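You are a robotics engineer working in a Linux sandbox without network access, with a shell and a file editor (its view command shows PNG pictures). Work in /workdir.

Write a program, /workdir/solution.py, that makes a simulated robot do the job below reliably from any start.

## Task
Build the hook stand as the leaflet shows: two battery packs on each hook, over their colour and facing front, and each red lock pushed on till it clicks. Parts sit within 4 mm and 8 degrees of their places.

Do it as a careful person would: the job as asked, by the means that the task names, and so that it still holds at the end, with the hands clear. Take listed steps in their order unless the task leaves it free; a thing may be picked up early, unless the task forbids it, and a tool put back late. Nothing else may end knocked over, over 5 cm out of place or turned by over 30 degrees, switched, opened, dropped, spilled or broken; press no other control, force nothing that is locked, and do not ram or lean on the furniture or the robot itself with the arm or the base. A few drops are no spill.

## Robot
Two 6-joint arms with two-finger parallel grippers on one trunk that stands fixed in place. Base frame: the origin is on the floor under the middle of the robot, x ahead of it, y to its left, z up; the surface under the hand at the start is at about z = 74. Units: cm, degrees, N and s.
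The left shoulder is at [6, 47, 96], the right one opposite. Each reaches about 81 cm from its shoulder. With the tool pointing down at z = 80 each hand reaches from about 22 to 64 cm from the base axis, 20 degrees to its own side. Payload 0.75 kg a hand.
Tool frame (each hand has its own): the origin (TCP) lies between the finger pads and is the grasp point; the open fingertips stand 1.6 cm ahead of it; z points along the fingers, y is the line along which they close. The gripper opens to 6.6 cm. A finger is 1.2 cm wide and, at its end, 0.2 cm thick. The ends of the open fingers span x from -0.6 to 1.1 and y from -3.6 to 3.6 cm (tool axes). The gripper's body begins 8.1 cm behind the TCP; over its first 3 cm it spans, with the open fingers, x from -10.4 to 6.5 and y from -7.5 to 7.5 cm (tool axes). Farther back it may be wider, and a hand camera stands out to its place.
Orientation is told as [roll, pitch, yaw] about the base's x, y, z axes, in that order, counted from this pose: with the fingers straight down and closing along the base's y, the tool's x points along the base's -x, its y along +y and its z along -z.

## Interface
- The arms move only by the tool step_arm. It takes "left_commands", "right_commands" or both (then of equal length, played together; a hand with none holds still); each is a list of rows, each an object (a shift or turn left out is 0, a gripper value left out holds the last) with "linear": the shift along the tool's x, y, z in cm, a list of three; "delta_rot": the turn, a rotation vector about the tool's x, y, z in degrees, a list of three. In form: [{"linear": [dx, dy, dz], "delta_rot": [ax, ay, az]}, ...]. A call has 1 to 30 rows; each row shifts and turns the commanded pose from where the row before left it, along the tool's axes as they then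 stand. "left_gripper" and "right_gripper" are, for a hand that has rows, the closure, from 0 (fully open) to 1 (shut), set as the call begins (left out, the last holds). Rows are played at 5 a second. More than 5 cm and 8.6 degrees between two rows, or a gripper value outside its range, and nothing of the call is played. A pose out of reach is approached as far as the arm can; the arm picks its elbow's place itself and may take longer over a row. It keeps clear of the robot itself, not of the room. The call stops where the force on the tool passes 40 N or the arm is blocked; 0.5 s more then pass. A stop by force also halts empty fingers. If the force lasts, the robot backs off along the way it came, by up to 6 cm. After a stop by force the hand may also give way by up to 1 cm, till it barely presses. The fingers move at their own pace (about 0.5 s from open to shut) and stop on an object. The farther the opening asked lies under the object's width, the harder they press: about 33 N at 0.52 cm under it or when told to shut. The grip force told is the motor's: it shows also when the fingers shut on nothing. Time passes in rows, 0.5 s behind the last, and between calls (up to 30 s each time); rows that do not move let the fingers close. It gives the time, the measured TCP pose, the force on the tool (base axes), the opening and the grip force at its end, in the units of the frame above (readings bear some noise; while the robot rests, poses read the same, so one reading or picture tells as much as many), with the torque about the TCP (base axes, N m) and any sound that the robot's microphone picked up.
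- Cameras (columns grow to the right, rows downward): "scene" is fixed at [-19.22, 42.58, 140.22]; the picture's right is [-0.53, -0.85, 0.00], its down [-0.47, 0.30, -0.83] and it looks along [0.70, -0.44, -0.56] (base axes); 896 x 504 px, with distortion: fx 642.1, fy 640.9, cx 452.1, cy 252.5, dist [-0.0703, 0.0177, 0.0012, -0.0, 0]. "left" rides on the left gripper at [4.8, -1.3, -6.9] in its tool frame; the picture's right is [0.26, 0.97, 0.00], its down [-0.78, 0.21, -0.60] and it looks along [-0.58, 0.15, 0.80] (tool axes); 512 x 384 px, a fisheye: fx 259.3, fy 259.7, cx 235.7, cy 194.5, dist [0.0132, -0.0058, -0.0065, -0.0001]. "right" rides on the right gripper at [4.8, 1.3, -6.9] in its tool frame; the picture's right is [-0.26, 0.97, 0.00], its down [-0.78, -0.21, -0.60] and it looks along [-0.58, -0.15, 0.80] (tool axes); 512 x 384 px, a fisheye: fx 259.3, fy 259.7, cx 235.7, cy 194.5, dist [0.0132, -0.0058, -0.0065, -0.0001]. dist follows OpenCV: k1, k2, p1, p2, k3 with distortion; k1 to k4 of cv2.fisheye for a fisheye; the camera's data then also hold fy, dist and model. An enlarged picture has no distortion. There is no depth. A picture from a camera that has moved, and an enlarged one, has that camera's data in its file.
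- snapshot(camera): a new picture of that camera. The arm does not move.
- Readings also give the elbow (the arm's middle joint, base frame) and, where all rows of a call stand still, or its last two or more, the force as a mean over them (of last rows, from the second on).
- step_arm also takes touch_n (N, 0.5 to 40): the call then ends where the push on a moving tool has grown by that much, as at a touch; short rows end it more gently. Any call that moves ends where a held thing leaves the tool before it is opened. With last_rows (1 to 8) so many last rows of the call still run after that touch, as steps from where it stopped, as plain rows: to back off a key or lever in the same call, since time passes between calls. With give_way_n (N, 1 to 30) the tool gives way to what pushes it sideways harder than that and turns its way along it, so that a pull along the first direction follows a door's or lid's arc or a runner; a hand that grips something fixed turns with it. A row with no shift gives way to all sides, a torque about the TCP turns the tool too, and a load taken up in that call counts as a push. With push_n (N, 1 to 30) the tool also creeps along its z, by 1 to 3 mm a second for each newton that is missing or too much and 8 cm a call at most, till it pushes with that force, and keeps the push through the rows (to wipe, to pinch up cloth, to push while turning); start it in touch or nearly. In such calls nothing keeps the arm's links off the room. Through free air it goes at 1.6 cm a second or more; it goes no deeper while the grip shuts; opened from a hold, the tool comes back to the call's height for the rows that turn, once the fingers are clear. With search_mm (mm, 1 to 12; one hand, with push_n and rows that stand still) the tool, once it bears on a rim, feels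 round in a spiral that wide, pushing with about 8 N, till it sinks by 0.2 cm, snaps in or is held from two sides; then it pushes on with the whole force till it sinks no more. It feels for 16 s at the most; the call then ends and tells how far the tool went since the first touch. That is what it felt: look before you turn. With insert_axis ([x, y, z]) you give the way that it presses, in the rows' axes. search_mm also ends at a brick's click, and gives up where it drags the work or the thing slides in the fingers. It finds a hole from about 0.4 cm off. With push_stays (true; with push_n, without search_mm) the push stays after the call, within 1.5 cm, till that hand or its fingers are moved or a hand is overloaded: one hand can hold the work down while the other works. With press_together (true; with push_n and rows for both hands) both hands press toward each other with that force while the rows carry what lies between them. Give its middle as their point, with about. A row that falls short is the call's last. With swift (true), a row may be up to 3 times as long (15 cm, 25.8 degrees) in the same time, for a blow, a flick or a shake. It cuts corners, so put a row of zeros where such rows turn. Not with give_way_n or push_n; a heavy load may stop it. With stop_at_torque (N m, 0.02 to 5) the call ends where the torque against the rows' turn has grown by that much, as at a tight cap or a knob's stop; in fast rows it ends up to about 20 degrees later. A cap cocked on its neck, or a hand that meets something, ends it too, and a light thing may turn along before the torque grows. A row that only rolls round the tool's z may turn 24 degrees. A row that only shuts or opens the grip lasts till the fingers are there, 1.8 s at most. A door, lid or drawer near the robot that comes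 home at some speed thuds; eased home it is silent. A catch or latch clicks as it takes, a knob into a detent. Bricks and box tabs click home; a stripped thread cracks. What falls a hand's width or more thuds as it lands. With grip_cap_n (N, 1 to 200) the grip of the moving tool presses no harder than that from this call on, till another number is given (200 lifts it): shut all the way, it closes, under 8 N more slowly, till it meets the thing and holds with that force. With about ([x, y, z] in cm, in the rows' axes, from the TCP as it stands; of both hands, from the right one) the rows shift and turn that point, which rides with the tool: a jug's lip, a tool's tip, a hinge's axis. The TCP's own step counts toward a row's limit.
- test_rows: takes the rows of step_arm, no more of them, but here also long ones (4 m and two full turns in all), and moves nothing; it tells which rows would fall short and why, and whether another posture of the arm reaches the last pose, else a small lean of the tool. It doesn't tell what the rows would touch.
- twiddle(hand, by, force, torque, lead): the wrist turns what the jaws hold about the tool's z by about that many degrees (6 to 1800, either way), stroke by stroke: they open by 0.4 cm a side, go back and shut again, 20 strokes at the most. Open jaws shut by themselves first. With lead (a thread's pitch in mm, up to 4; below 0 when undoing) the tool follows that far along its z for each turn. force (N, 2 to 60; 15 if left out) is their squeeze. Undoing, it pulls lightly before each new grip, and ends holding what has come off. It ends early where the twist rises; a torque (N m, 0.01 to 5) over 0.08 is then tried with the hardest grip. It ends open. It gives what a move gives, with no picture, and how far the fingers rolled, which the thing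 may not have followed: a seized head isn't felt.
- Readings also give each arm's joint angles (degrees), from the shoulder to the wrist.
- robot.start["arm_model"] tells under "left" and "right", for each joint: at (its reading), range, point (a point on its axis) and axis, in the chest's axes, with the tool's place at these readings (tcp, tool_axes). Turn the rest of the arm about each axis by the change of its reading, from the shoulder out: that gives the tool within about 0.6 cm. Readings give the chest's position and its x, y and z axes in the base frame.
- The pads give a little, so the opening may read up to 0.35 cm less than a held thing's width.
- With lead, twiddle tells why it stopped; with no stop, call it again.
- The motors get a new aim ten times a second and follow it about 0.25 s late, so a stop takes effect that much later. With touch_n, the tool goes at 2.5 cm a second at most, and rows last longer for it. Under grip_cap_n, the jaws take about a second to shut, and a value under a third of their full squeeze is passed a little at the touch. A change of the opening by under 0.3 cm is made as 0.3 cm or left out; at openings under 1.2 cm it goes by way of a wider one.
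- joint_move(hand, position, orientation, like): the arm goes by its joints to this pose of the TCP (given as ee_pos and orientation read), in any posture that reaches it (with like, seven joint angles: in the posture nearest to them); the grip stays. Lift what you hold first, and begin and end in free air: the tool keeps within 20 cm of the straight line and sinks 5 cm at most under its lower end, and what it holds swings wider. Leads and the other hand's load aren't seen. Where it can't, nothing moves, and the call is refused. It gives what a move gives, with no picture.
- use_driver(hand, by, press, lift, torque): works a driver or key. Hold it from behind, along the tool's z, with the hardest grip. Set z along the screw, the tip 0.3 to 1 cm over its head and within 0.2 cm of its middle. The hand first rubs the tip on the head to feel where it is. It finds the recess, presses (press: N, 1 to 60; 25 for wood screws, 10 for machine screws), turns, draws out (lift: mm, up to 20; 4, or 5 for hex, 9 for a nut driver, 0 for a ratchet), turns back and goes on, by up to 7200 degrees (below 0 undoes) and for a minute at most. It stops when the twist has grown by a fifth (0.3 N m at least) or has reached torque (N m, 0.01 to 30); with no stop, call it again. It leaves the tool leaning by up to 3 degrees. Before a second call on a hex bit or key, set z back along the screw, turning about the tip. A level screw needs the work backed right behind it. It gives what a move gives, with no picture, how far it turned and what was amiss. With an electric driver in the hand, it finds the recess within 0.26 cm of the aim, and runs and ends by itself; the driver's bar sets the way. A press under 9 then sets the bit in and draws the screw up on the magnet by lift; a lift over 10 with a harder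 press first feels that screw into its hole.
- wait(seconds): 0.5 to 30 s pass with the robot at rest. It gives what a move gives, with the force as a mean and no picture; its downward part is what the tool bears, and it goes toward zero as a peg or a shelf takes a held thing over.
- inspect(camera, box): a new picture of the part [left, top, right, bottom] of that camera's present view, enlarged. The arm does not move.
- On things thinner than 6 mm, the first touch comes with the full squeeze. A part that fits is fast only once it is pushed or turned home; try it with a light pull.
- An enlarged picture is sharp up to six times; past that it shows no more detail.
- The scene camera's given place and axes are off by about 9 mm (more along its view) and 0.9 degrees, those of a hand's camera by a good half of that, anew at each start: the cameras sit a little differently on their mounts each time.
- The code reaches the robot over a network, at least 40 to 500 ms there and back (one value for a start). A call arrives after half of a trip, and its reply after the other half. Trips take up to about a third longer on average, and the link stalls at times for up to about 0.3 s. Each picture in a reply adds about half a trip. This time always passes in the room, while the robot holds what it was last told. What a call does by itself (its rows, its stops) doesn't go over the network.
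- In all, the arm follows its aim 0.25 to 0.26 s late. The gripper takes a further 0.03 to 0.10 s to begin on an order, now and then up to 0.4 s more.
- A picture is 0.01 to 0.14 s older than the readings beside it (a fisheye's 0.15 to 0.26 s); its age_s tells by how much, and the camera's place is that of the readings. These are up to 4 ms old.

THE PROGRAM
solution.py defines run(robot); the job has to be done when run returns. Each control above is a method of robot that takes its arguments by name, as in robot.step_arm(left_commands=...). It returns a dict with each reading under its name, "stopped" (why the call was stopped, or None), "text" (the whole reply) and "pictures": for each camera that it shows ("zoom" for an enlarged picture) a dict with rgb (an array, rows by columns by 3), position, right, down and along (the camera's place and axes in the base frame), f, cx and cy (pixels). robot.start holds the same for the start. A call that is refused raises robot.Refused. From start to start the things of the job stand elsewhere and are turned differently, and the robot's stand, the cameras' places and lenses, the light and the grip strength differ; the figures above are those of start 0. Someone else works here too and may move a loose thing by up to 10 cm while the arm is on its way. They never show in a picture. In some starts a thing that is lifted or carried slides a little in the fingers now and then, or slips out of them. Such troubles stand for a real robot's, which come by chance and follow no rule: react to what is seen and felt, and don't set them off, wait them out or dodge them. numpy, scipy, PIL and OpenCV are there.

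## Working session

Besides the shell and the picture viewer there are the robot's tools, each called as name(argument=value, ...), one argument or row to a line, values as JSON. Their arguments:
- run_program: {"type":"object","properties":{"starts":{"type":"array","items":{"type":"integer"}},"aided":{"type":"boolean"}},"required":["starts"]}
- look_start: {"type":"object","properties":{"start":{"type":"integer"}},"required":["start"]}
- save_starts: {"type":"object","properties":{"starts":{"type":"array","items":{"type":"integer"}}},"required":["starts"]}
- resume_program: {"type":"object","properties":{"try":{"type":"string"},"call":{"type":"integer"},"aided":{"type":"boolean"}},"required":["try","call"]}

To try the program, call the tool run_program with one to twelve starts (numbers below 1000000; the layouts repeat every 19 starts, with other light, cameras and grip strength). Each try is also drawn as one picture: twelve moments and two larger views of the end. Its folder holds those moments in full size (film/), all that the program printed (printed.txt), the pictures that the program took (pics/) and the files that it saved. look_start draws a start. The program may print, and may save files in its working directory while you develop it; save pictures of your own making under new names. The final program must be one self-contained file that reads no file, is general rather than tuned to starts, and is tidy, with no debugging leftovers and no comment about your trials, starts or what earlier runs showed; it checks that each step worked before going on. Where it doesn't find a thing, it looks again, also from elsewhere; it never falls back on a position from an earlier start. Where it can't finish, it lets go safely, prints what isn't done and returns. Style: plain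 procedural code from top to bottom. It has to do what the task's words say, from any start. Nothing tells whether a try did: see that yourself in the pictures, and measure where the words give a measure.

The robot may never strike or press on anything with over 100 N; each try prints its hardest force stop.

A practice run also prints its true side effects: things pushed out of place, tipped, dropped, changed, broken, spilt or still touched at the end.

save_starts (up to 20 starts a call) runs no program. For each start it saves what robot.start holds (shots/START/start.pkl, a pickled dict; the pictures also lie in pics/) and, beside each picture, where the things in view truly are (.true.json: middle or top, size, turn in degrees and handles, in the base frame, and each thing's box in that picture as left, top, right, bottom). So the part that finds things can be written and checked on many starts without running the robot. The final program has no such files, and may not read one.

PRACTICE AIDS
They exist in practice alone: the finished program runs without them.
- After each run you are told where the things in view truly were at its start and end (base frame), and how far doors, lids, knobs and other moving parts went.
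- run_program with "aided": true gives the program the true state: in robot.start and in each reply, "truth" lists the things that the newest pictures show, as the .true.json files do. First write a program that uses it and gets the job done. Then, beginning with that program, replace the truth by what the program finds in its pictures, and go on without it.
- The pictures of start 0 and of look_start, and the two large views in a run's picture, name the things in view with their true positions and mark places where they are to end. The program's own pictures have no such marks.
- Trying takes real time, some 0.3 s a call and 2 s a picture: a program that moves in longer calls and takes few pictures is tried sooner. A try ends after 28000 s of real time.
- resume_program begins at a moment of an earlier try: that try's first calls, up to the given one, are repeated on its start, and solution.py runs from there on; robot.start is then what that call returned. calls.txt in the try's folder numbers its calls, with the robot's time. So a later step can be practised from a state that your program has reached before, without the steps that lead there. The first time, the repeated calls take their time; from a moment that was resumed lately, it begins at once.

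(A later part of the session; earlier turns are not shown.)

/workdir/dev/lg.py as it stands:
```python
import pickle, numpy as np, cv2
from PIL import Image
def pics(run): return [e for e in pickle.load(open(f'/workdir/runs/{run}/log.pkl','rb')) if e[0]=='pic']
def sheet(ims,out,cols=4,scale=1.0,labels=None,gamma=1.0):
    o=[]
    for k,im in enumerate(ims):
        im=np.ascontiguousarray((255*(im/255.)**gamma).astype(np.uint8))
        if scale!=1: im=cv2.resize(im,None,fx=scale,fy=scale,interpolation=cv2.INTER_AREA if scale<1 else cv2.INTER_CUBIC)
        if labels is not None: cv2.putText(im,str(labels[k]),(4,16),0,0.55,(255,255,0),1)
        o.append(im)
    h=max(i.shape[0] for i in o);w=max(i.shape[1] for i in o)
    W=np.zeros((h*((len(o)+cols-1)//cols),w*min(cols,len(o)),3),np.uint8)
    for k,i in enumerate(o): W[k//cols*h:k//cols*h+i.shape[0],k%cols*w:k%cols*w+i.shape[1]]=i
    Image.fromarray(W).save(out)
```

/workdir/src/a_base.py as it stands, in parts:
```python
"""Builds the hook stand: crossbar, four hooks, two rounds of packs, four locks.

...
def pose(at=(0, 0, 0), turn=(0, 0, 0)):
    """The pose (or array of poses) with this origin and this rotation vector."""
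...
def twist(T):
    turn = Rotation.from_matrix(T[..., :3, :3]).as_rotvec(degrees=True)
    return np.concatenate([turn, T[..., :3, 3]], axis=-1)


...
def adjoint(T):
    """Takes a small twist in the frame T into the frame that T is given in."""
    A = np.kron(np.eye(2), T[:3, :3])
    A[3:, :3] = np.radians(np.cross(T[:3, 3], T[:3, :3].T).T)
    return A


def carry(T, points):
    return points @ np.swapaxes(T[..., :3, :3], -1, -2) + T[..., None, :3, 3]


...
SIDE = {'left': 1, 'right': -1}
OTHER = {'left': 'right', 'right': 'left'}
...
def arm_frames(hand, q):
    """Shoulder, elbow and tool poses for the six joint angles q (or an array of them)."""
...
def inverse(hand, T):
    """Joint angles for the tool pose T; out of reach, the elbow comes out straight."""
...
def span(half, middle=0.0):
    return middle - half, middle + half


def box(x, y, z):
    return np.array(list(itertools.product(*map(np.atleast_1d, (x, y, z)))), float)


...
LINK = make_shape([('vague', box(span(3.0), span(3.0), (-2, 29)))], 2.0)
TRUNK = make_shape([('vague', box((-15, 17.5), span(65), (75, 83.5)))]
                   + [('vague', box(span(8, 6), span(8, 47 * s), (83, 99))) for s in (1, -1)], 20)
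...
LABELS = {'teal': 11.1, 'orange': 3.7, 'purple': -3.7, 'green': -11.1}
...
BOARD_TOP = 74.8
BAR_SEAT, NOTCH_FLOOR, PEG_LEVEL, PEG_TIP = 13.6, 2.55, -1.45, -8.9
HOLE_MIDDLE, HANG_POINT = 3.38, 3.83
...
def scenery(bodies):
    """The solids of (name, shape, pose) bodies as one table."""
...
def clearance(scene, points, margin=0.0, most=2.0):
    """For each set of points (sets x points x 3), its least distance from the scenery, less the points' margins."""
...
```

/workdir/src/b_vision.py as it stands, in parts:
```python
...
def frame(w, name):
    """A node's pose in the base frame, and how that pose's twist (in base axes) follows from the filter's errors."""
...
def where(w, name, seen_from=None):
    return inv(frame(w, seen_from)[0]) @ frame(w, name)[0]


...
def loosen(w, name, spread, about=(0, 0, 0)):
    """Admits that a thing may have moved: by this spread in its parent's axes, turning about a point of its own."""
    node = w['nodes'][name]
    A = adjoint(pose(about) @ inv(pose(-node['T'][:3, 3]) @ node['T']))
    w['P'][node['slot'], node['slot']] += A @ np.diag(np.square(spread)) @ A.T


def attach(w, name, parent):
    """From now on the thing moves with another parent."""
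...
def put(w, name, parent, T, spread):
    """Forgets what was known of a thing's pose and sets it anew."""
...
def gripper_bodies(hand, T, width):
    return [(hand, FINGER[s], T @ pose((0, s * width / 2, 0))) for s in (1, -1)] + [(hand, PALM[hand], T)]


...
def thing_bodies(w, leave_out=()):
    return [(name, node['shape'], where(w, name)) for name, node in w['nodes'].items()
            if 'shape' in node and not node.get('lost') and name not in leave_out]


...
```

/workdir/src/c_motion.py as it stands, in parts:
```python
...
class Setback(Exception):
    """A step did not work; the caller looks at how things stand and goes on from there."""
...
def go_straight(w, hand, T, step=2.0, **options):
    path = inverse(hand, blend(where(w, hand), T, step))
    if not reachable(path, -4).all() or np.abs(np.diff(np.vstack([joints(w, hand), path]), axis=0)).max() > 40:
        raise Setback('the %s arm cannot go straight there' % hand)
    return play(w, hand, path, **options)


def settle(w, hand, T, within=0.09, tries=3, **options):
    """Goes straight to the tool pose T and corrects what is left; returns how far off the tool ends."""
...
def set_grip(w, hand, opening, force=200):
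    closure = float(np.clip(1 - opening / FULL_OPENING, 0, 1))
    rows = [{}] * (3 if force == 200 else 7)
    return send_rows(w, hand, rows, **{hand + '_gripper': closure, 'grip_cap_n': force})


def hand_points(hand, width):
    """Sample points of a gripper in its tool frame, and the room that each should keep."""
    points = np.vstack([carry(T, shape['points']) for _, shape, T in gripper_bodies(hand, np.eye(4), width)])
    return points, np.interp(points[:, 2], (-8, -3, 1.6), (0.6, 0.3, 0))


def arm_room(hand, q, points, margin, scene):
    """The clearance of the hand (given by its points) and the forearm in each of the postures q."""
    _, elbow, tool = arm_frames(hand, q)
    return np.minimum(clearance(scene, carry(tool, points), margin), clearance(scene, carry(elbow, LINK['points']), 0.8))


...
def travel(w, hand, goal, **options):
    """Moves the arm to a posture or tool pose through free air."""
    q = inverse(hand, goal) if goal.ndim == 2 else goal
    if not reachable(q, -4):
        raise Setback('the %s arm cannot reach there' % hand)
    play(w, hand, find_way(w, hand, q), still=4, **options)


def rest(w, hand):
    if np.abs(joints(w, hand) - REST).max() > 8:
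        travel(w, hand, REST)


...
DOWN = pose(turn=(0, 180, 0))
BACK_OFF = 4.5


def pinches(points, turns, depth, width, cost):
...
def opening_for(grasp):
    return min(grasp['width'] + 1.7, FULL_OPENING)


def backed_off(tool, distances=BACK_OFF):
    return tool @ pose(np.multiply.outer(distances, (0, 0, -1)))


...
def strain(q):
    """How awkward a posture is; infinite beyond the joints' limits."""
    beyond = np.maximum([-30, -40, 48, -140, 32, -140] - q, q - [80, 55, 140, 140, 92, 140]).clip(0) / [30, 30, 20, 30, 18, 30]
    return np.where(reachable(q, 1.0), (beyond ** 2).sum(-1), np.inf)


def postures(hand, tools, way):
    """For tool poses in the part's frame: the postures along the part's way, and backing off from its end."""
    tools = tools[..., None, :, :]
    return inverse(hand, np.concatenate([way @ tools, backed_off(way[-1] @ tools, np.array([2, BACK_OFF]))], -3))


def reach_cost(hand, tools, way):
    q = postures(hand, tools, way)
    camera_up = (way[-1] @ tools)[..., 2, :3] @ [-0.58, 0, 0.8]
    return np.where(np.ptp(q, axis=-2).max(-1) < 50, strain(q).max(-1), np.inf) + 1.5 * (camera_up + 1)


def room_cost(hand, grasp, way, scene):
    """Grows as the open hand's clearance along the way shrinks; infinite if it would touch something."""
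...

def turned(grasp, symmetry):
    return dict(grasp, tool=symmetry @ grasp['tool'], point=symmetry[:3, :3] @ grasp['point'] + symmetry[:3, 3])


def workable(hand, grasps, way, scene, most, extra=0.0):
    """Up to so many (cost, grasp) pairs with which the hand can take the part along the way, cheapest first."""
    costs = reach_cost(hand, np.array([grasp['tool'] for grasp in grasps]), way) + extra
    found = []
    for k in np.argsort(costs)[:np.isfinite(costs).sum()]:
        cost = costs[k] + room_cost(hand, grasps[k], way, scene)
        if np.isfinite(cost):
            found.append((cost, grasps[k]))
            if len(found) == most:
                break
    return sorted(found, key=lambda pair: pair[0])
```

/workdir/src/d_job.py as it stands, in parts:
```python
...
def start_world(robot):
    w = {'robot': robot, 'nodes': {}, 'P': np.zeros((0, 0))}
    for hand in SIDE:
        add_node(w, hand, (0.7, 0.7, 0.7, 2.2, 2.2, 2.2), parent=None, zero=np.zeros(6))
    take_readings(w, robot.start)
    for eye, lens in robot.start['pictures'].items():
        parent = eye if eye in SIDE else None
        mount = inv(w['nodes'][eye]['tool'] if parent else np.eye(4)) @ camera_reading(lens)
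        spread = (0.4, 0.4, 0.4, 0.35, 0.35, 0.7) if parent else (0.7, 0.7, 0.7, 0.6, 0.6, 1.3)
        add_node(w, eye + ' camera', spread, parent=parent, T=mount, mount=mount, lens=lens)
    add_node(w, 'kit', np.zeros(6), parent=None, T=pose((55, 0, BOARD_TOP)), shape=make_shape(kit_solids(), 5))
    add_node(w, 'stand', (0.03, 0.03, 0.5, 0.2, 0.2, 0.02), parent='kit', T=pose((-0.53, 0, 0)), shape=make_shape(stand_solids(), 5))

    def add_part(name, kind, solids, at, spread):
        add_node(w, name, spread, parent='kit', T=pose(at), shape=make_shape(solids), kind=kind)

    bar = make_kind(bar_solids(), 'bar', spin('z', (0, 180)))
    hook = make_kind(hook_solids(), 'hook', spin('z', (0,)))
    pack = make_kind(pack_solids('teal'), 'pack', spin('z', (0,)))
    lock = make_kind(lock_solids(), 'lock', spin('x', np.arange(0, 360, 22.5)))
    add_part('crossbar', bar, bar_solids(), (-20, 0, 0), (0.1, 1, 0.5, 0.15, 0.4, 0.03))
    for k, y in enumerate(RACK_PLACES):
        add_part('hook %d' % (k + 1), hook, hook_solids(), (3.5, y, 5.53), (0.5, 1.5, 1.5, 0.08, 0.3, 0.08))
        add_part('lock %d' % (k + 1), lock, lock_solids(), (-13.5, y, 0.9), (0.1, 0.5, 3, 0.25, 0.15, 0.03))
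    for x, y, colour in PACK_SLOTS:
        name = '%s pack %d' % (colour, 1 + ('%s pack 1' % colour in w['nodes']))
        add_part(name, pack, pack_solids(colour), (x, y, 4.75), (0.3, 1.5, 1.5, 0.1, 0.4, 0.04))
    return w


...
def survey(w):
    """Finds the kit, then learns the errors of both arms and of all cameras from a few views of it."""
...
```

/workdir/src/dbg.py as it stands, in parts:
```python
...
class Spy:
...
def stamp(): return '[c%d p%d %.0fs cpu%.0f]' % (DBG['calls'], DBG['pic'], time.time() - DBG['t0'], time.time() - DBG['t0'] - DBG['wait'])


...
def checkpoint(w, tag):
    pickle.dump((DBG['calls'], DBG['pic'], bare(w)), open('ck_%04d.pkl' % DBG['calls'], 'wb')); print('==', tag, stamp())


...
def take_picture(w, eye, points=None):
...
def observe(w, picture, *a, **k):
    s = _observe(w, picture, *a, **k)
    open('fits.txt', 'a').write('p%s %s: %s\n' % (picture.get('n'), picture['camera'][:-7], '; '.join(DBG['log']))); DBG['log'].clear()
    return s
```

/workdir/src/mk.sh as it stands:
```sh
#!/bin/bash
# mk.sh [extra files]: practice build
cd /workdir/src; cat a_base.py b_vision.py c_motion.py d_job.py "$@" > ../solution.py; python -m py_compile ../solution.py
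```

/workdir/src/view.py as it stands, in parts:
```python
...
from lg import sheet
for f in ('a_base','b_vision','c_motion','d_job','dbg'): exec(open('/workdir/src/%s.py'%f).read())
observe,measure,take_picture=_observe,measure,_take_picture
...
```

View /tmp/a.png

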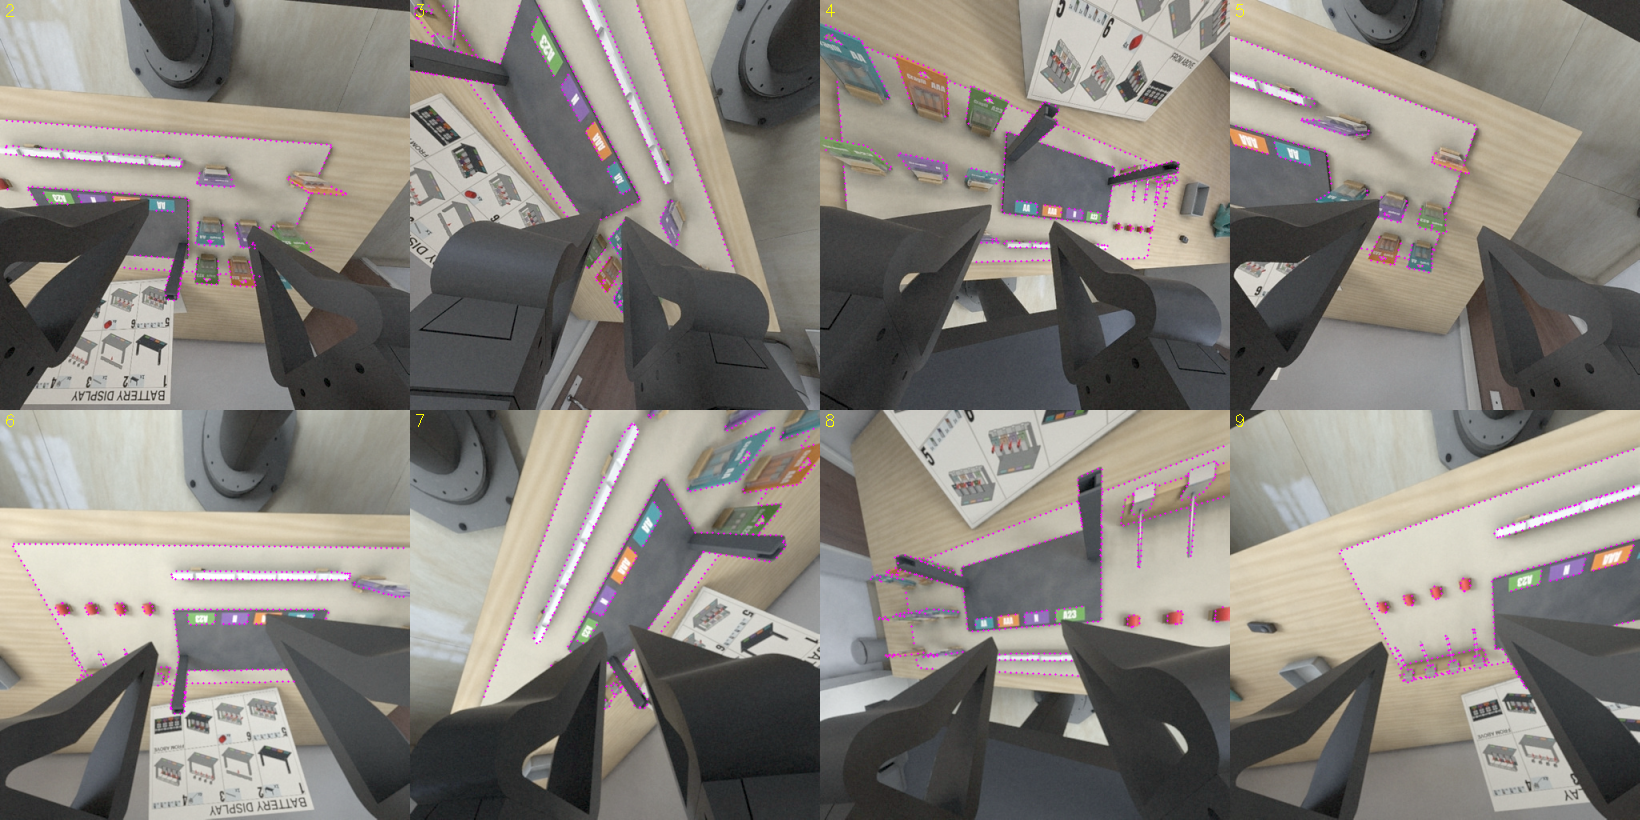

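```bash
cd /workdir/src; python - <<'E'
s=open('c_motion.py').read()
i=s.index('def turned(')
s=s[:i]+'''def turned(grasp, symmetry):
    """The same hold on the part after the part's frame is renamed by one of its symmetries."""
    return dict(grasp, tool=symmetry @ grasp['tool'], point=symmetry[:3, :3] @ grasp['point'] + symmetry[:3, 3],
                symmetry=symmetry)


def tools_of(grasps):
    return np.array([grasp['tool'] for grasp in grasps])


def workable(hand, grasps, way, scene, most, extra=0.0):
    """Up to so many (cost, grasp) pairs with which the hand can take the part along the way, cheapest first."""
    costs = reach_cost(hand, tools_of(grasps), way) + extra
    found = []
    for k in np.argsort(costs)[:np.isfinite(costs).sum()]:
        cost = costs[k] + room_cost(hand, grasps[k], way, scene)
        if np.isfinite(cost):
            found.append((cost, grasps[k]))
            if len(found) == most:
                break
    return sorted(found, key=lambda pair: pair[0])


def passing_costs(giver, grasp, grasps):
    """For each of the grasps: how tight it is for the other hand to take it while the giver holds the part."""
    tools = tools_of(grasps)
    apart = np.degrees(np.arccos(np.clip(tools[:, :3, 2] @ grasp['tool'][:3, 2], -1, 1)))
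    room = np.where((apart > 55) & (norm(np.array([g['point'] for g in grasps]) - grasp['point'], axis=1) > 1.2), 2.0, 0)
    scene = scenery([body for width in (grasp['width'], opening_for(grasp)) for body in gripper_bodies(giver, grasp['tool'], width)])
    for width in {g['width'] for g in grasps}:
        same = np.nonzero((room > 0) & [g['width'] == width for g in grasps])[0]
        for opening in (opening_for({'width': width}), width):
            points, margin = hand_points(OTHER[giver], opening)
            for k in range(0, len(same), 100):
                some = same[k:k + 100]
                room[some] = np.minimum(room[some], clearance(scene, carry(tools[some], points), 1.5 * margin))
    return np.where(room > 0.4, 2 * np.maximum(1.2 - room, 0) + (np.maximum(90 - apart, 0) / 30) ** 2, np.inf)


def meeting(w, name, holds, scene):
    """The cost and the part's pose for passing it between two (hand, grasp) holds."""
    turns = pose(turn=Rotation.random(1500, 0).as_rotvec(degrees=True))
    middle = np.mean([grasp['point'] for _, grasp in holds], axis=0)
    places = carry(where(w, 'kit'), box((-24, -17), (-12, 0, 12), (11, 19, 27)))
    parts = (pose(places)[:, None] @ turns @ pose(-middle)).reshape(-1, 4, 4)
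    costs = 0.06 * (parts[:, 2, :3] @ middle + parts[:, 2, 3] - BOARD_TOP)
    for hand, grasp in holds:
        q = inverse(hand, parts @ grasp['tool'])
        costs = costs + strain(q) + 0.5 * ((parts @ grasp['tool'])[:, 2, :3] @ [-0.58, 0, 0.8] + 1)
        parts, costs = parts[np.isfinite(costs)], costs[np.isfinite(costs)]
    for k in np.argsort(costs)[:150]:
        room = [clearance(scene, carry(parts[k:k + 1], w['nodes'][name]['shape']['points']), most=3.0)[0] - 1]
        links = []
        for hand, grasp in holds:
            q = postures(hand, grasp['tool'], parts[k:k + 1])
            fine = np.isfinite(strain(q)).all() and np.ptp(q, axis=0).max() < 30
            room.append(arm_room(hand, q, *hand_points(hand, opening_for(grasp)), scene).min() if fine else 0)
            links.append(arm_frames(hand, q[0])[1])
        room.append(clearance(scenery([('arm', LINK, links[0])]), carry(links[1], LINK['points'])[None], 5)[0])
        if min(room) > 1.5:
            return costs[k], parts[k]
    return np.inf, None


def lifting_way(w, name):
    return pose(np.outer((3.2, 1.6, 0), (0, 0, 1))) @ where(w, name)


def plan(w, name, way, most_passes=3):
    """The cheapest chain of holds that takes the part to the end of its way.

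    A chain is a list of (hand, grasp, pose of the part when that hand takes it); None if there is none.
    """
    node, kind = w['nodes'][name], w['nodes'][name]['kind']
    scene = scenery(thing_bodies(w, [name]) + [('trunk', TRUNK, np.eye(4))])
    if node['parent'] in SIDE:
        firsts = {node['parent']: [(0, dict(w['nodes'][node['parent']]['grasp'], tool=inv(node['T'])))]}
    else:
        firsts = {hand: workable(hand, kind['grasps'], lifting_way(w, name), scene, 150) for hand in SIDE}
    best = (np.inf, None)
    for hand, options in firsts.items():
        options = [(cost + grasp['cost'], turned(grasp, s)) for cost, grasp in options for s in kind['symmetries']]
        if options:
            costs, grasps = zip(*options)
            for cost, grasp in workable(hand, grasps, way, scene, 5, np.array(costs))[:1]:
                if cost < best[0]:
                    best = cost, [(hand, turned(grasp, inv(grasp['symmetry'])), None)]
    chains = [(cost, [(hand, grasp, None)]) for hand, options in firsts.items() for cost, grasp in options[:60]]
    lasts = {}
    for passes in range(1, most_passes + 1):
        if best[0] < PASS_COST * passes + 3:
            break
        finished, longer = [], []
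        for cost, chain in chains:
            giver, taker = chain[-1][0], OTHER[chain[-1][0]]
            if taker not in lasts:
                grasps = [turned(grasp, inv(s)) for grasp in kind['grasps'] for s in kind['symmetries'][:1]]
                lasts[taker] = [(c, turned(grasp, inv(s))) for s in kind['symmetries'] for c, grasp in
                                workable(taker, grasps, way, scene, 60, np.array([g['cost'] for g in grasps]))]
            if lasts[taker]:
                ends, grasps = zip(*lasts[taker])
                total = cost + PASS_COST + np.array(ends) + passing_costs(giver, chain[-1][1], grasps)
                finished += [(total[k], chain, grasps[k]) for k in np.argsort(total)[:3] if np.isfinite(total[k])]
        for cost, chain, grasp in sorted(finished, key=lambda entry: entry[0])[:12]:
            chain = chain + [(OTHER[chain[-1][0]], grasp, None)]
            for k in range(1, len(chain)):
                if cost < best[0]:
                    extra, part = meeting(w, name, [hold[:2] for hold in chain[k - 1:k + 1]], scene)
                    cost, chain[k] = cost + extra - 1, (*chain[k][:2], part)
            if cost < best[0]:
                best = cost, chain
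        if best[0] < PASS_COST * (passes + 1) + 3 or passes == most_passes:
            break
        random = np.random.default_rng(passes)
        for cost, chain in sorted(chains, key=lambda entry: entry[0] + random.uniform(0, 2))[:6]:
            total = cost + PASS_COST + passing_costs(chain[-1][0], chain[-1][1], kind['grasps'])
            longer += [(total[k], chain + [(OTHER[chain[-1][0]], kind['grasps'][k], None)])
                       for k in np.argsort(total + random.uniform(0, 2, len(total)))[:15] if np.isfinite(total[k])]
        chains = longer
    return best
'''
s=s.replace("BACK_OFF = 4.5\n","BACK_OFF = 4.5\nPASS_COST = 5.0\n")
open('c_motion.py','w').write(s)
E
cat > /tmp/t2.py <<'E'
import sys; sys.path.insert(0,'/workdir/src')
from view import *
LAY={0:(35.8,-5),1:(35.8,10),2:(40.8,0),3:(40.8,-5),4:(35.8,0),5:(40.8,5),7:(35.8,5),8:(40.8,-10),9:(30.8,0),10:(40.8,10),11:(30.8,-5),14:(30.8,-10),15:(30.8,5),18:(45.8,5)}
def desc(chain,P):
    if chain is None: return 'NONE'
    o=[]
    for h,g,m in chain:
        o.append('%s pt%s z%s y%s'%(h[0],g['point'].round(1).tolist(),g['tool'][:3,2].round(1).tolist(),np.abs(g['tool'][:3,1]).round(1).tolist())+('' if m is None else ' @%s'%m[:3,3].round().tolist()))
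    return ' > '.join(o).replace('.0','').replace(', ',',').replace('-0,','0,').replace('-0]','0]')
for L in map(int,sys.argv[1:]):
    w=start_world(Fake); x0,y0=LAY[L]; w['nodes']['kit']['T']=pose((x0+20,y0,74.8)); print('layout',L,LAY[L])
    steps=[('crossbar','stand',pose((0,0,BAR_SEAT)),[(0,0,4.3),(0,0,2),(0,0,0)])]
    steps+=[('hook %d'%(k+1),'crossbar',pose((0,y,NOTCH_FLOOR)),[(0,0,3.6),(0,0,1.8),(0,0,0)]) for k,y in enumerate(LABELS.values())]
    for r,x in ((1,-3.1),(2,-5.5)):
        steps+=[('%s pack %d'%(c,r),'hook %d'%(k+1),pose((x,0,PEG_LEVEL-HANG_POINT)),[(PEG_TIP-1.5-x,0,.45),(-2,0,.45),(0,0,0)]) for k,c in enumerate(LABELS)]
    steps+=[('lock %d'%(k+1),'hook %d'%(k+1),pose((PEG_TIP,0,PEG_LEVEL)),[(-2.5,0,0),(0,0,0)]) for k in range(4)]
    for name,base,goal,offs in steps:
        t=time.time(); way=where(w,base)@pose(offs)@goal
        cost,chain=plan(w,name,way,0 if 'lock' in name else 3)
        print('  %-14s %.1fs cost %.1f %s'%(name,time.time()-t,cost,desc(chain,None)))
        w['nodes'][name].update(parent=base,T=goal)
E
cd /workdir; python /tmp/t2.py 0 18
```

```text
layout 0 (35.8, -5)
  crossbar       0.1s cost 1.6 r pt[0,-7.4,1.4] z[0,0.5,-0.9] y[1,0,0]
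  hook 1         0.6s cost 2.8 r pt[-4.2,0,-1.4] z[0.7,0.3,-0.6] y[0,0.9,0.4]
  hook 2         0.6s cost 0.9 r pt[-2.6,0,-1.4] z[0.4,0.3,-0.8] y[0,0.9,0.4]
  hook 3         0.5s cost 0.3 r pt[-2.6,0,-1.4] z[0.6,-0.3,-0.7] y[0,0.9,0.4]
  hook 4         0.2s cost 0.3 r pt[-2.6,0,-1.4] z[0.4,-0.3,-0.8] y[0,0.9,0.4]
  teal pack 1    0.2s cost 0.1 l pt[0,0,3.4] z[0.5,0,-0.9] y[0,1,0]
  orange pack 1  0.2s cost 2.3 l pt[0,0,3.4] z[0.7,0,-0.7] y[0,1,0]
  purple pack 1  1.0s cost 6.8 l pt[0,0,3.4] z[-0.5,0,-0.9] y[0,1,0] > r pt[0,0,0] z[1,0,-0.3] y[0,1,0] @[32,6,84]
  green pack 1   0.8s cost 7.2 l pt[0,0,3.4] z[-0.3,0,-1] y[0,1,0] > r pt[0,0,0] z[1,0,-0.3] y[0,1,0] @[32,-18,84]
  teal pack 2    0.1s cost 0.3 l pt[0,0,3.4] z[0.5,0,-0.9] y[0,1,0]
  orange pack 2  0.2s cost 2.1 l pt[0,0,3.4] z[0.7,0,-0.7] y[0,1,0]
  purple pack 2  1.0s cost 7.0 l pt[0,0,3.4] z[-0.3,0,-1] y[0,1,0] > r pt[0,0,-1.7] z[0.9,0,-0.5] y[0,1,0] @[32,7,85]
  green pack 2   0.7s cost 7.3 l pt[0,-1.8,2.8] z[0,-0.5,-0.9] y[1,0,0] > r pt[0,0,0] z[1,0,-0.3] y[0,1,0] @[38,8,85]
  lock 1         0.2s cost 1.6 r pt[-0.1,0,0] z[0.2,0,-1] y[0,1,0]
  lock 2         0.2s cost 1.5 r pt[-0.1,0,0] z[0.2,0,-1] y[0,1,0]
  lock 3         0.1s cost 1.6 r pt[-0.1,0,0] z[0,0,-1] y[0,1,0]
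  lock 4         0.1s cost 1.3 r pt[-0.1,0,0] z[-0.2,0,-1] y[0,1,0]
layout 18 (45.8, 5)
  crossbar       0.3s cost 6.5 r pt[0,-7.4,1.4] z[0,0.5,-0.9] y[1,0,0] > l pt[0,0,1.6] z[1,-0.3,0] y[0,0,1] @[51,-4,84]
  hook 1         0.8s cost 10.1 r pt[-7.4,0,-1.4] z[0.6,0.6,-0.6] y[0,0.7,0.7] > l pt[-2.6,0,-1.4] z[0.4,-0.8,-0.3] y[0,0.4,0.9] @[54,6,84]
  hook 2         0.3s cost 5.8 r pt[-7.4,0,-1.4] z[0.7,0.5,-0.5] y[0,0.7,0.7]
  hook 3         0.3s cost 5.5 r pt[-2.6,0,-1.4] z[0.9,0.2,-0.5] y[0,0.9,0.4]
  hook 4         0.3s cost 1.1 r pt[-2.6,0,-1.4] z[0.6,0.3,-0.7] y[0,0.9,0.4]
  teal pack 1    0.2s cost 0.1 l pt[0,0,3.4] z[0.5,0,-0.9] y[0,1,0]
  orange pack 1  0.1s cost 3.8 l pt[0,0,1.7] z[0.7,0,-0.7] y[0,1,0]
  purple pack 1  0.1s cost 1.9 l pt[0,0,3.4] z[1,0,-0.3] y[0,1,0]
  green pack 1   0.5s cost 7.3 l pt[0,-1.8,2.8] z[0,-0.5,-0.9] y[1,0,0] > r pt[0,0,0] z[1,0,-0.3] y[0,1,0] @[41,6,84]
  teal pack 2    0.0s cost 1.8 l pt[0,0,3.4] z[0.5,0,-0.9] y[0,1,0]
  orange pack 2  0.1s cost 2.4 l pt[0,0,3.4] z[0.5,0,-0.9] y[0,1,0]
  purple pack 2  0.1s cost 1.5 l pt[0,0,3.4] z[0.9,0,-0.5] y[0,1,0]
  green pack 2   0.1s cost inf NONE
  lock 1         0.1s cost inf NONE
  lock 2         0.1s cost 2.6 r pt[-0.1,0,0] z[0.6,0,-0.8] y[0,1,0]
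  lock 3         0.1s cost 2.0 r pt[-0.1,0,0] z[0.4,0,-0.9] y[0,1,0]
  lock 4         0.1s cost 1.7 r pt[-0.1,0,0] z[0.2,0,-1] y[0,1,0]
```

```bash
cd /workdir; (python /tmp/t2.py 1 2 3 5 7 8 > /tmp/o1 &  python /tmp/t2.py 4 9 10 11 14 15 > /tmp/o2; wait); cat /tmp/o1 /tmp/o2 | awk '/layout/{print} /cost/{for(i=1;i<=NF;i++) if($i=="cost") c=$(i+1); if(c=="inf"||c+0>8.5) print}'; echo; cat /tmp/o1 /tmp/o2 | grep -c '>' ; cat /tmp/o1 /tmp/o2 | grep crossbar
```

```text
layout 1 (35.8, 10)
  lock 1         0.1s cost inf NONE
layout 2 (40.8, 0)
layout 3 (40.8, -5)
  green pack 2   0.1s cost inf NONE
layout 5 (40.8, 5)
  hook 1         1.0s cost 10.3 r pt[-7.4,0,-1.4] z[0.7,0.3,-0.6] y[0,0.9,0.4] > l pt[-2.6,0,-1.4] z[0.4,-0.8,-0.3] y[0,0.4,0.9] @[41,5,83]
layout 7 (35.8, 5)
layout 8 (40.8, -10)
  green pack 2   0.1s cost inf NONE
layout 4 (35.8, 0)
layout 9 (30.8, 0)
layout 10 (40.8, 10)
  hook 1         0.9s cost 10.1 r pt[-7.4,0,-1.4] z[0.7,0.3,-0.6] y[0,0.9,0.4] > l pt[-2.6,0,-1.4] z[0.4,-0.8,-0.3] y[0,0.4,0.9] @[41,-2,83]
  hook 2         6.3s cost 14.3 r pt[-5.8,0,-1.4] z[0.7,0,-0.7] y[0,1,0] > l pt[-2.6,0,-1.4] z[-0.2,0.4,0.9] y[0,0.9,0.4] @[33,-2,83] > r pt[-5.8,0,-1.4] z[0.7,0.6,-0.3] y[0,0.4,0.9] @[33,11,84]
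  lock 1         0.1s cost inf NONE
layout 11 (30.8, -5)
layout 14 (30.8, -10)
layout 15 (30.8, 5)

35
  crossbar       0.1s cost 0.6 l pt[0,0,1.4] z[0,0.5,-0.9] y[1,0,0]
  crossbar       0.5s cost 6.5 r pt[0,-7.4,1.4] z[0,0.5,-0.9] y[1,0,0] > l pt[0,0,1.6] z[1,-0.3,0] y[0,0,1] @[35,3,84]
  crossbar       0.1s cost 3.3 r pt[0,-7.4,1.4] z[0,0.7,-0.7] y[1,0,0]
  crossbar       0.5s cost 6.5 r pt[0,-7.4,1.4] z[0,0.5,-0.9] y[1,0,0] > l pt[0,0,1.6] z[1,-0.3,0] y[0,0,1] @[35,-4,84]
  crossbar       0.1s cost 2.5 l pt[0,0,1.4] z[0,-0.7,-0.7] y[1,0,0]
  crossbar       0.1s cost 2.2 r pt[0,-7.4,1.4] z[0,0.5,-0.9] y[1,0,0]
  crossbar       0.1s cost 2.0 r pt[0,-7.4,1.4] z[0,0.5,-0.9] y[1,0,0]
  crossbar       0.1s cost 0.7 r pt[0,0,1.4] z[0,0.5,-0.9] y[1,0,0]
  crossbar       0.1s cost 3.8 l pt[0,0,1.4] z[0,-0.7,-0.7] y[1,0,0]
  crossbar       0.1s cost 0.3 r pt[0,0,1.4] z[0,0.5,-0.9] y[1,0,0]
  crossbar       0.1s cost 0.2 r pt[0,0,1.4] z[0,-0.3,-1] y[1,0,0]
  crossbar       0.1s cost 1.3 l pt[0,0,1.4] z[0,-0.5,-0.9] y[1,0,0]
```

```bash
cd /workdir/src; cat > e_steps.py <<'E'


# ---------------------------------------------------------------- handling parts

def points_of(w, *names):
    return np.vstack([carry(where(w, name), w['nodes'][name]['shape']['points']) for name in names])


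def look(w, eye, *names, points=None):
    """Corrects the estimate by a picture of these things; returns the first one's support (None: not in view)."""
    picture = take_picture(w, eye, points_of(w, *names) if points is None else points)
    return observe(w, picture, names).get(names[0])


def confirm(w, eye, *names, **options):
    support = look(w, eye, *names, **options)
    if support is not None and support < 0.6:
        raise Setback('the %s is not where it was thought to be' % names[0])


def rename_frame(w, name, symmetry):
    """Describes a part by its frame turned by one of its symmetries."""
    node = w['nodes'][name]
    F = np.eye(len(w['P']))
    F[node['slot'], node['slot']] = adjoint(symmetry)
    w['P'] = F @ w['P'] @ F.T
    node['T'] = node['T'] @ inv(symmetry)


def let_go(w, hand, name, parent):
    """Opens the hand, leaves the part with its new parent and backs off."""
    attach(w, name, parent)
    set_grip(w, hand, opening_for(w['nodes'][hand]['grasp']))
    go_straight(w, hand, backed_off(where(w, hand)), step=1.0)


def take(w, hand, name, grasp):
    """Closes the hand on a part that rests somewhere or that the other hand holds."""
    node = w['nodes'][name]
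    giver = node['parent'] if node['parent'] in SIDE else None
    set_grip(w, hand, opening_for(grasp))
    travel(w, hand, backed_off(where(w, name) @ grasp['tool']))
    loosen(w, name, (0.3, 0.3, 1.5, 0.2, 0.2, 0.05))
    for distance in (2.0, 0):
        confirm(w, hand, name)
        settle(w, hand, backed_off(where(w, name) @ grasp['tool'], distance), within=0.3 if distance else 0.1, step=1.0)
    confirm(w, hand, name)
    if norm((where(w, hand, name) - grasp['tool'])[:3, 3]) > 0.12:
        settle(w, hand, where(w, name) @ grasp['tool'])
    set_grip(w, hand, 0, SQUEEZE[node['kind']['name']])
    if not -0.5 < w['nodes'][hand]['width'] - grasp['width'] < 0.3:
        set_grip(w, hand, opening_for(grasp))
        go_straight(w, hand, backed_off(where(w, hand)))
        raise Setback('the %s hand missed the %s' % (hand, name))
    w['nodes'][hand]['grasp'] = grasp
    if giver:
        let_go(w, giver, name, hand)
    put(w, name, hand, inv(grasp['tool']), np.zeros(6))
    loosen(w, name, (2, 2, 2, 0.15, 0.1, 0.15), grasp['point'])
    if not giver:
        go_straight(w, hand, pose((0, 0, 3.2)) @ where(w, hand), step=0.8)
    confirm(w, hand, name)
    if giver:
        rest(w, giver)


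def move_part(w, hand, name, base, goal, **options):
    """Takes the held part straight to a pose in the base's frame; returns how far off it ends."""
    return settle(w, hand, where(w, base) @ goal @ inv(w['nodes'][name]['T']), **options)


def line_up(w, hand, name, base, goal, points):
    """Looks and corrects till the held part has this pose in the base's frame."""
    for _ in range(4):
        confirm(w, hand, name, base, points=points)
        off = twist(inv(goal) @ where(w, name, base))
        if norm(off[3:]) < 0.08 and norm(off[:3]) < 0.5:
            return
        move_part(w, hand, name, base, goal, within=0.06)


SQUEEZE = {'bar': 200, 'hook': 200, 'lock': 200, 'pack': 8}


def fetch(w, name, way):
    """Gets the part into a hand that can take it along its way; returns that hand."""
    for _ in range(5):
        chain = plan(w, name, way)[1]
        if chain is None:
            raise Setback('no hand can take the %s to its place' % name)
        holder = w['nodes'][name]['parent']
        if holder not in SIDE:
            rest(w, OTHER[chain[0][0]])
            take(w, chain[0][0], name, chain[0][1])
        elif len(chain) > 1:
            hand, grasp, part = chain[1]
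            travel(w, holder, part @ inv(w['nodes'][name]['T']))
            confirm(w, holder, name)
            take(w, hand, name, grasp)
        else:
            rename_frame(w, name, inv(chain[0][1]['symmetry']))
            w['nodes'][holder]['grasp'] = turned(chain[0][1], inv(chain[0][1]['symmetry']))
            return holder
    raise Setback('the %s goes from hand to hand in vain' % name)
E
sed -i 's/d_job.py "/d_job.py e_steps.py "/' mk.sh; sed -i "s/'d_job','dbg'/'d_job','e_steps','dbg'/" view.py
cat > x_b.py <<'E'


def run(robot):
    w = start_world(Spy(robot))
    survey(w); checkpoint(w, 'survey')
    name, base, goal = 'crossbar', 'stand', pose((0, 0, BAR_SEAT))
    way = where(w, base) @ pose([(0, 0, 4.3), (0, 0, 2), (0, 0, 0)]) @ goal
    hand = fetch(w, name, way); checkpoint(w, 'fetched')
    print(hand, w['nodes'][hand]['width'], twist(w['nodes'][name]['T'] @ w['nodes'][hand]['grasp']['tool']))
    travel(w, hand, way[0] @ inv(w['nodes'][name]['T']))
    loosen(w, name, (1, 1, 1, .1, .03, .1), w['nodes'][hand]['grasp']['point'])
    for dz in (4.3, 3.4):
        g = pose((0, 0, dz)) @ goal
        for k in range(3):
            print('hand', look(w, hand, name, base), twist(inv(g) @ where(w, name, base)))
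            for s in (1, -1):
                p = carry(where(w, base), box(span(2), span(2, s * 15), span(2, 17)))
                print('scene', look(w, 'scene', name, base, points=p), twist(inv(g) @ where(w, name, base)))
            print('moved', move_part(w, hand, name, base, g, within=.06), stamp())
    checkpoint(w, 'lined')
    for dz in (2.8, 2.2, 1.5, .8, .3, 0, -.3, -.6, -.9):
        g = pose((0, 0, dz)) @ goal
        r = go_straight(w, hand, where(w, base) @ g @ inv(w['nodes'][name]['T']), free=False)
        print(dz, twist(inv(goal) @ where(w, name, base)), r[hand + '_contact_force'])
    look(w, hand, name, base); print(twist(inv(goal) @ where(w, name, base)))
    let_go(w, hand, name, base); loosen(w, name, (1, 1, 1, .2, .2, .5))
    look(w, hand, name, base); print(twist(inv(goal) @ where(w, name, base)))
    rest(w, hand); look(w, 'scene', name, base); print(twist(inv(goal) @ where(w, name, base)))
    checkpoint(w, 'bar')
E
./mk.sh dbg.py x_b.py
```

```text
(no output)
```

run_program(
  starts=[0],
)

```text
start 0: the program ran to its end; ended at 139 s after 90 calls; force stops 0; side effects: none; picture: runs/009_start0/film.png
truly, at the start (base frame, cm): notched crossbar middle [35.8, -5.0, 76.3], turned -90.0 degrees; display hook middle [55.3, -27.2, 79.5], turned -90.0 degrees; battery pack middle [59.3, 34.5, 79.5], turned -90.0 degrees; battery pack middle [48.3, 17.3, 79.5], turned -90.0 degrees; display hook middle [55.3, -33.0, 79.5], turned -90.0 degrees; battery pack middle [59.3, 25.9, 79.5], turned -90.0 degrees; battery pack middle [37.3, 34.5, 79.5], turned -90.0 degrees; display hook middle [55.3, -38.8, 79.5], turned -90.0 degrees; battery pack middle [48.3, 25.9, 79.5], turned -90.0 degrees; battery pack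 middle [37.3, 17.3, 79.5], turned -90.0 degrees; display hook middle [55.3, -44.6, 79.5], turned -90.0 degrees; battery pack middle [59.3, 17.3, 79.5], turned -90.0 degrees; battery pack middle [48.3, 34.5, 79.5], turned -90.0 degrees; stop lock middle [42.3, -27.2, 75.7], turned -90.0 degrees; stop lock middle [42.3, -33.0, 75.7], turned -90.0 degrees; stop lock middle [42.3, -38.8, 75.7], turned -90.0 degrees
truly, at the end (base frame, cm): notched crossbar middle [55.5, -4.7, 92.0], turned -91.0 degrees; display hook middle [55.3, -27.2, 79.4], turned -90.0 degrees; battery pack middle [59.3, 34.5, 79.5], turned -90.0 degrees; battery pack middle [48.3, 17.3, 79.5], turned -90.0 degrees; display hook middle [55.3, -33.0, 79.4], turned -90.0 degrees; battery pack middle [59.3, 25.9, 79.5], turned -90.0 degrees; battery pack middle [37.3, 34.5, 79.5], turned -90.0 degrees; display hook middle [55.3, -38.8, 79.4], turned -90.0 degrees; battery pack middle [48.3, 25.9, 79.5], turned -90.0 degrees; battery pack middle [37.3, 17.3, 79.5], turned -90.0 degrees; display hook middle [55.3, -44.6, 79.4], turned -90.0 degrees; battery pack middle [59.3, 17.3, 79.5], turned -90.0 degrees; battery pack middle [48.3, 34.5, 79.5], turned -90.0 degrees; stop lock middle [42.3, -27.2, 75.7], turned -90.0 degrees; stop lock middle [42.3, -33.0, 75.7], turned -90.0 degrees; stop lock middle [42.3, -38.8, 75.7], turned -90.0 degrees
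== survey [c27 p9 34s cpu4]
== fetched [c38 p13 45s cpu4]
right 0.94 [-0.  0.  0.  0.  0.  0.]
hand 0.8856473136474886 [-0.47 -0.59  0.25 -0.06 -0.29 -0.14]
scene 0.7721604591234533 [-2.19 -1.45  0.35 -0.09 -0.43 -0.58]
scene 0.9165484173077321 [-2.34 -1.56  0.34 -0.1  -0.45 -0.64]
moved 0.08821665548764182 [c45 p16 54s cpu5]
hand 0.8951485985030164 [-0.09 -0.23 -0.05  0.02  0.02 -0.1 ]
scene 0.8374847033811502 [-0.07 -0.24 -0.07  0.01  0.04 -0.1 ]
scene 0.9097122814148912 [-0.07 -0.27 -0.05  0.02  0.05 -0.11]
moved 0.19281089814742292 [c51 p19 60s cpu6]
hand 0.891293453002845 [-0.13 -0.12 -0.   -0.04  0.05 -0.19]
scene 0.8333799069762803 [-0.15 -0.12 -0.   -0.05  0.05 -0.19]
scene 0.8953111955392836 [-0.16 -0.15  0.   -0.05  0.05 -0.2 ]
moved 0.12621951656443814 [c57 p22 66s cpu6]
hand 0.8978964032487622 [ 0.14 -0.31  0.19 -0.    0.1   1.  ]
scene 0.8231018312042867 [ 0.14 -0.32  0.18 -0.01  0.11  1.  ]
scene 0.900750090178958 [ 0.13 -0.33  0.19 -0.01  0.11  0.99]
moved 0.15964410579413582 [c63 p25 71s cpu6]
hand 0.885037013570906 [-0.3   0.13 -0.19 -0.   -0.   -0.2 ]
scene 0.7908679683112103 [-0.3   0.12 -0.19 -0.    0.   -0.2 ]
scene 0.946142358136067 [-0.3   0.12 -0.19 -0.    0.   -0.2 ]
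moved 0.04781194651522627 [c69 p28 76s cpu7]
hand 0.8889416349590131 [-0.11 -0.19  0.08  0.    0.05  0.01]
scene 0.7884785698692232 [-0.12 -0.21  0.08 -0.    0.05  0.  ]
scene 0.9324657652162495 [-0.12 -0.21  0.08 -0.    0.05 -0.  ]
moved 0.09230229382976068 [c75 p31 81s cpu7]
== lined [c75 p31 81s cpu7]
2.8 [ 0.34 -0.13 -0.16  0.14  0.16  3.1 ] [0.5, 0.4, 0.6]
2.2 [ 0.63  0.05 -0.29  0.08  0.18  2.49] [1.3, 1.2, 0.9]
1.5 [ 0.72 -0.21 -0.38  0.08  0.17  1.93] [1.1, 1.0, 1.2]
0.8 [ 0.92 -0.3  -0.34  0.09  0.19  1.7 ] [-3.2, -0.8, 4.8]
0.3 [ 1.12 -0.56 -0.31  0.1   0.21  1.71] [-0.6, -2.6, 11.2]
0 [ 1.22 -0.64 -0.36  0.13  0.22  1.73] [-1.7, -2.7, 13.5]
-0.3 [ 1.42 -0.73 -0.32  0.13  0.24  1.75] [-2.4, -3.9, 14.7]
-0.6 [ 1.73 -1.16 -0.29  0.14  0.26  1.78] [-2.6, -2.4, 13.5]
-0.9 [ 1.83 -1.24 -0.35  0.19  0.29  1.81] [-8.9, -7.2, 15.9]
[ 1.78 -1.36 -0.36  0.17  0.34  1.78]
[ 2.23 -1.61 -0.45  0.16  0.39  1.55]
[ 4.07 -0.95 -0.63  0.18  0.44  2.1 ]
== bar [c90 p34 100s cpu8]
```

```bash
cd /workdir; sed -n '10,16p;29,40p' runs/009_start0/fits.txt | cut -c1-220; python src/view.py 009_start0 fit 0.8 4 10 12 13 14 >/dev/null; cp /tmp/a.png /tmp/b.png;  python src/view.py 009_start0 fit 0.9 2 30 31 33 34 >/dev/null
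```

```text
p10 right: kit 40 0.96 (0.4,0.23); stand 53 0.93 (0.1,0.15); crossbar 120 0.94 (0.8,0.11)
p11 right: kit 38 0.95 (0.1,0.03); stand 45 0.87 (0.1,0.04); crossbar 59 0.84 (0.1,0.04)
p12 right: kit 32 0.97 (0.0,0.01); stand 35 0.90 (0.0,0.05); crossbar 57 0.82 (0.1,0.02)
p13 right: kit 31 0.97 (0.1,0.06); stand 49 0.99 (0.1,0.04); crossbar 133 0.80 (4.0,0.26)
p14 right: kit 69 0.96 (0.1,0.02); stand 98 0.98 (0.1,0.11); purple1 12 0.97 (0.1,0.01); crossbar 116 0.89 (0.8,0.28)
p15 scene: kit 31 0.96 (0.0,0.00); stand 70 0.91 (0.2,0.06); green2 17 0.97 (0.0,0.01); crossbar 108 0.77 (2.0,0.55)
p16 scene: kit 26 0.89 (0.0,0.01); stand 68 0.95 (0.1,0.17); hook1 14 0.94 (0.1,0.04); hook2 36 0.75 (1.0,0.06); hook3 49 0.77 (1.4,0.04); hook4 10 0.74 (0.4,0.07); crossbar 94 0.92 (0.2,0.09)
p29 right: kit 65 0.96 (0.0,0.01); stand 88 0.96 (0.0,0.02); purple1 17 0.98 (0.0,0.01); teal1 8 0.96 (0.0,0.01); crossbar 98 0.89 (0.1,0.01)
p30 scene: kit 30 0.96 (0.0,0.01); stand 62 0.94 (0.0,0.01); green2 15 0.97 (0.0,0.00); crossbar 118 0.79 (0.0,0.02)
p31 scene: kit 27 0.91 (0.0,0.00); stand 59 0.94 (0.0,0.02); hook1 14 0.89 (0.0,0.00); hook2 36 0.79 (0.2,0.00); hook3 49 0.76 (0.1,0.01); hook4 10 0.73 (0.1,0.00); crossbar 92 0.93 (0.0,0.02)
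p32 right: kit 65 0.98 (0.1,0.03); stand 100 0.99 (0.1,0.02); purple1 14 0.98 (0.0,0.00); teal1 8 0.97 (0.0,0.00); crossbar 102 0.90 (0.1,0.01)
p33 right: kit 73 0.94 (0.0,0.01); stand 120 0.99 (0.0,0.06); hook1 13 0.87 (0.2,0.01); hook2 22 0.88 (0.1,0.01); purple1 11 0.97 (0.0,0.01); crossbar 93 0.96 (0.6,0.24)
p34 scene: kit 124 0.88 (0.3,0.12); stand 197 0.97 (0.1,0.05); hook1 20 0.91 (0.2,0.01); lock1 9 0.98 (0.1,0.04); hook2 25 0.87 (0.3,0.02); lock2 9 0.97 (0.1,0.03); hook3 24 0.90 (0.2,0.02); hook4 24 0.90 (0.2,0.01); loc
```

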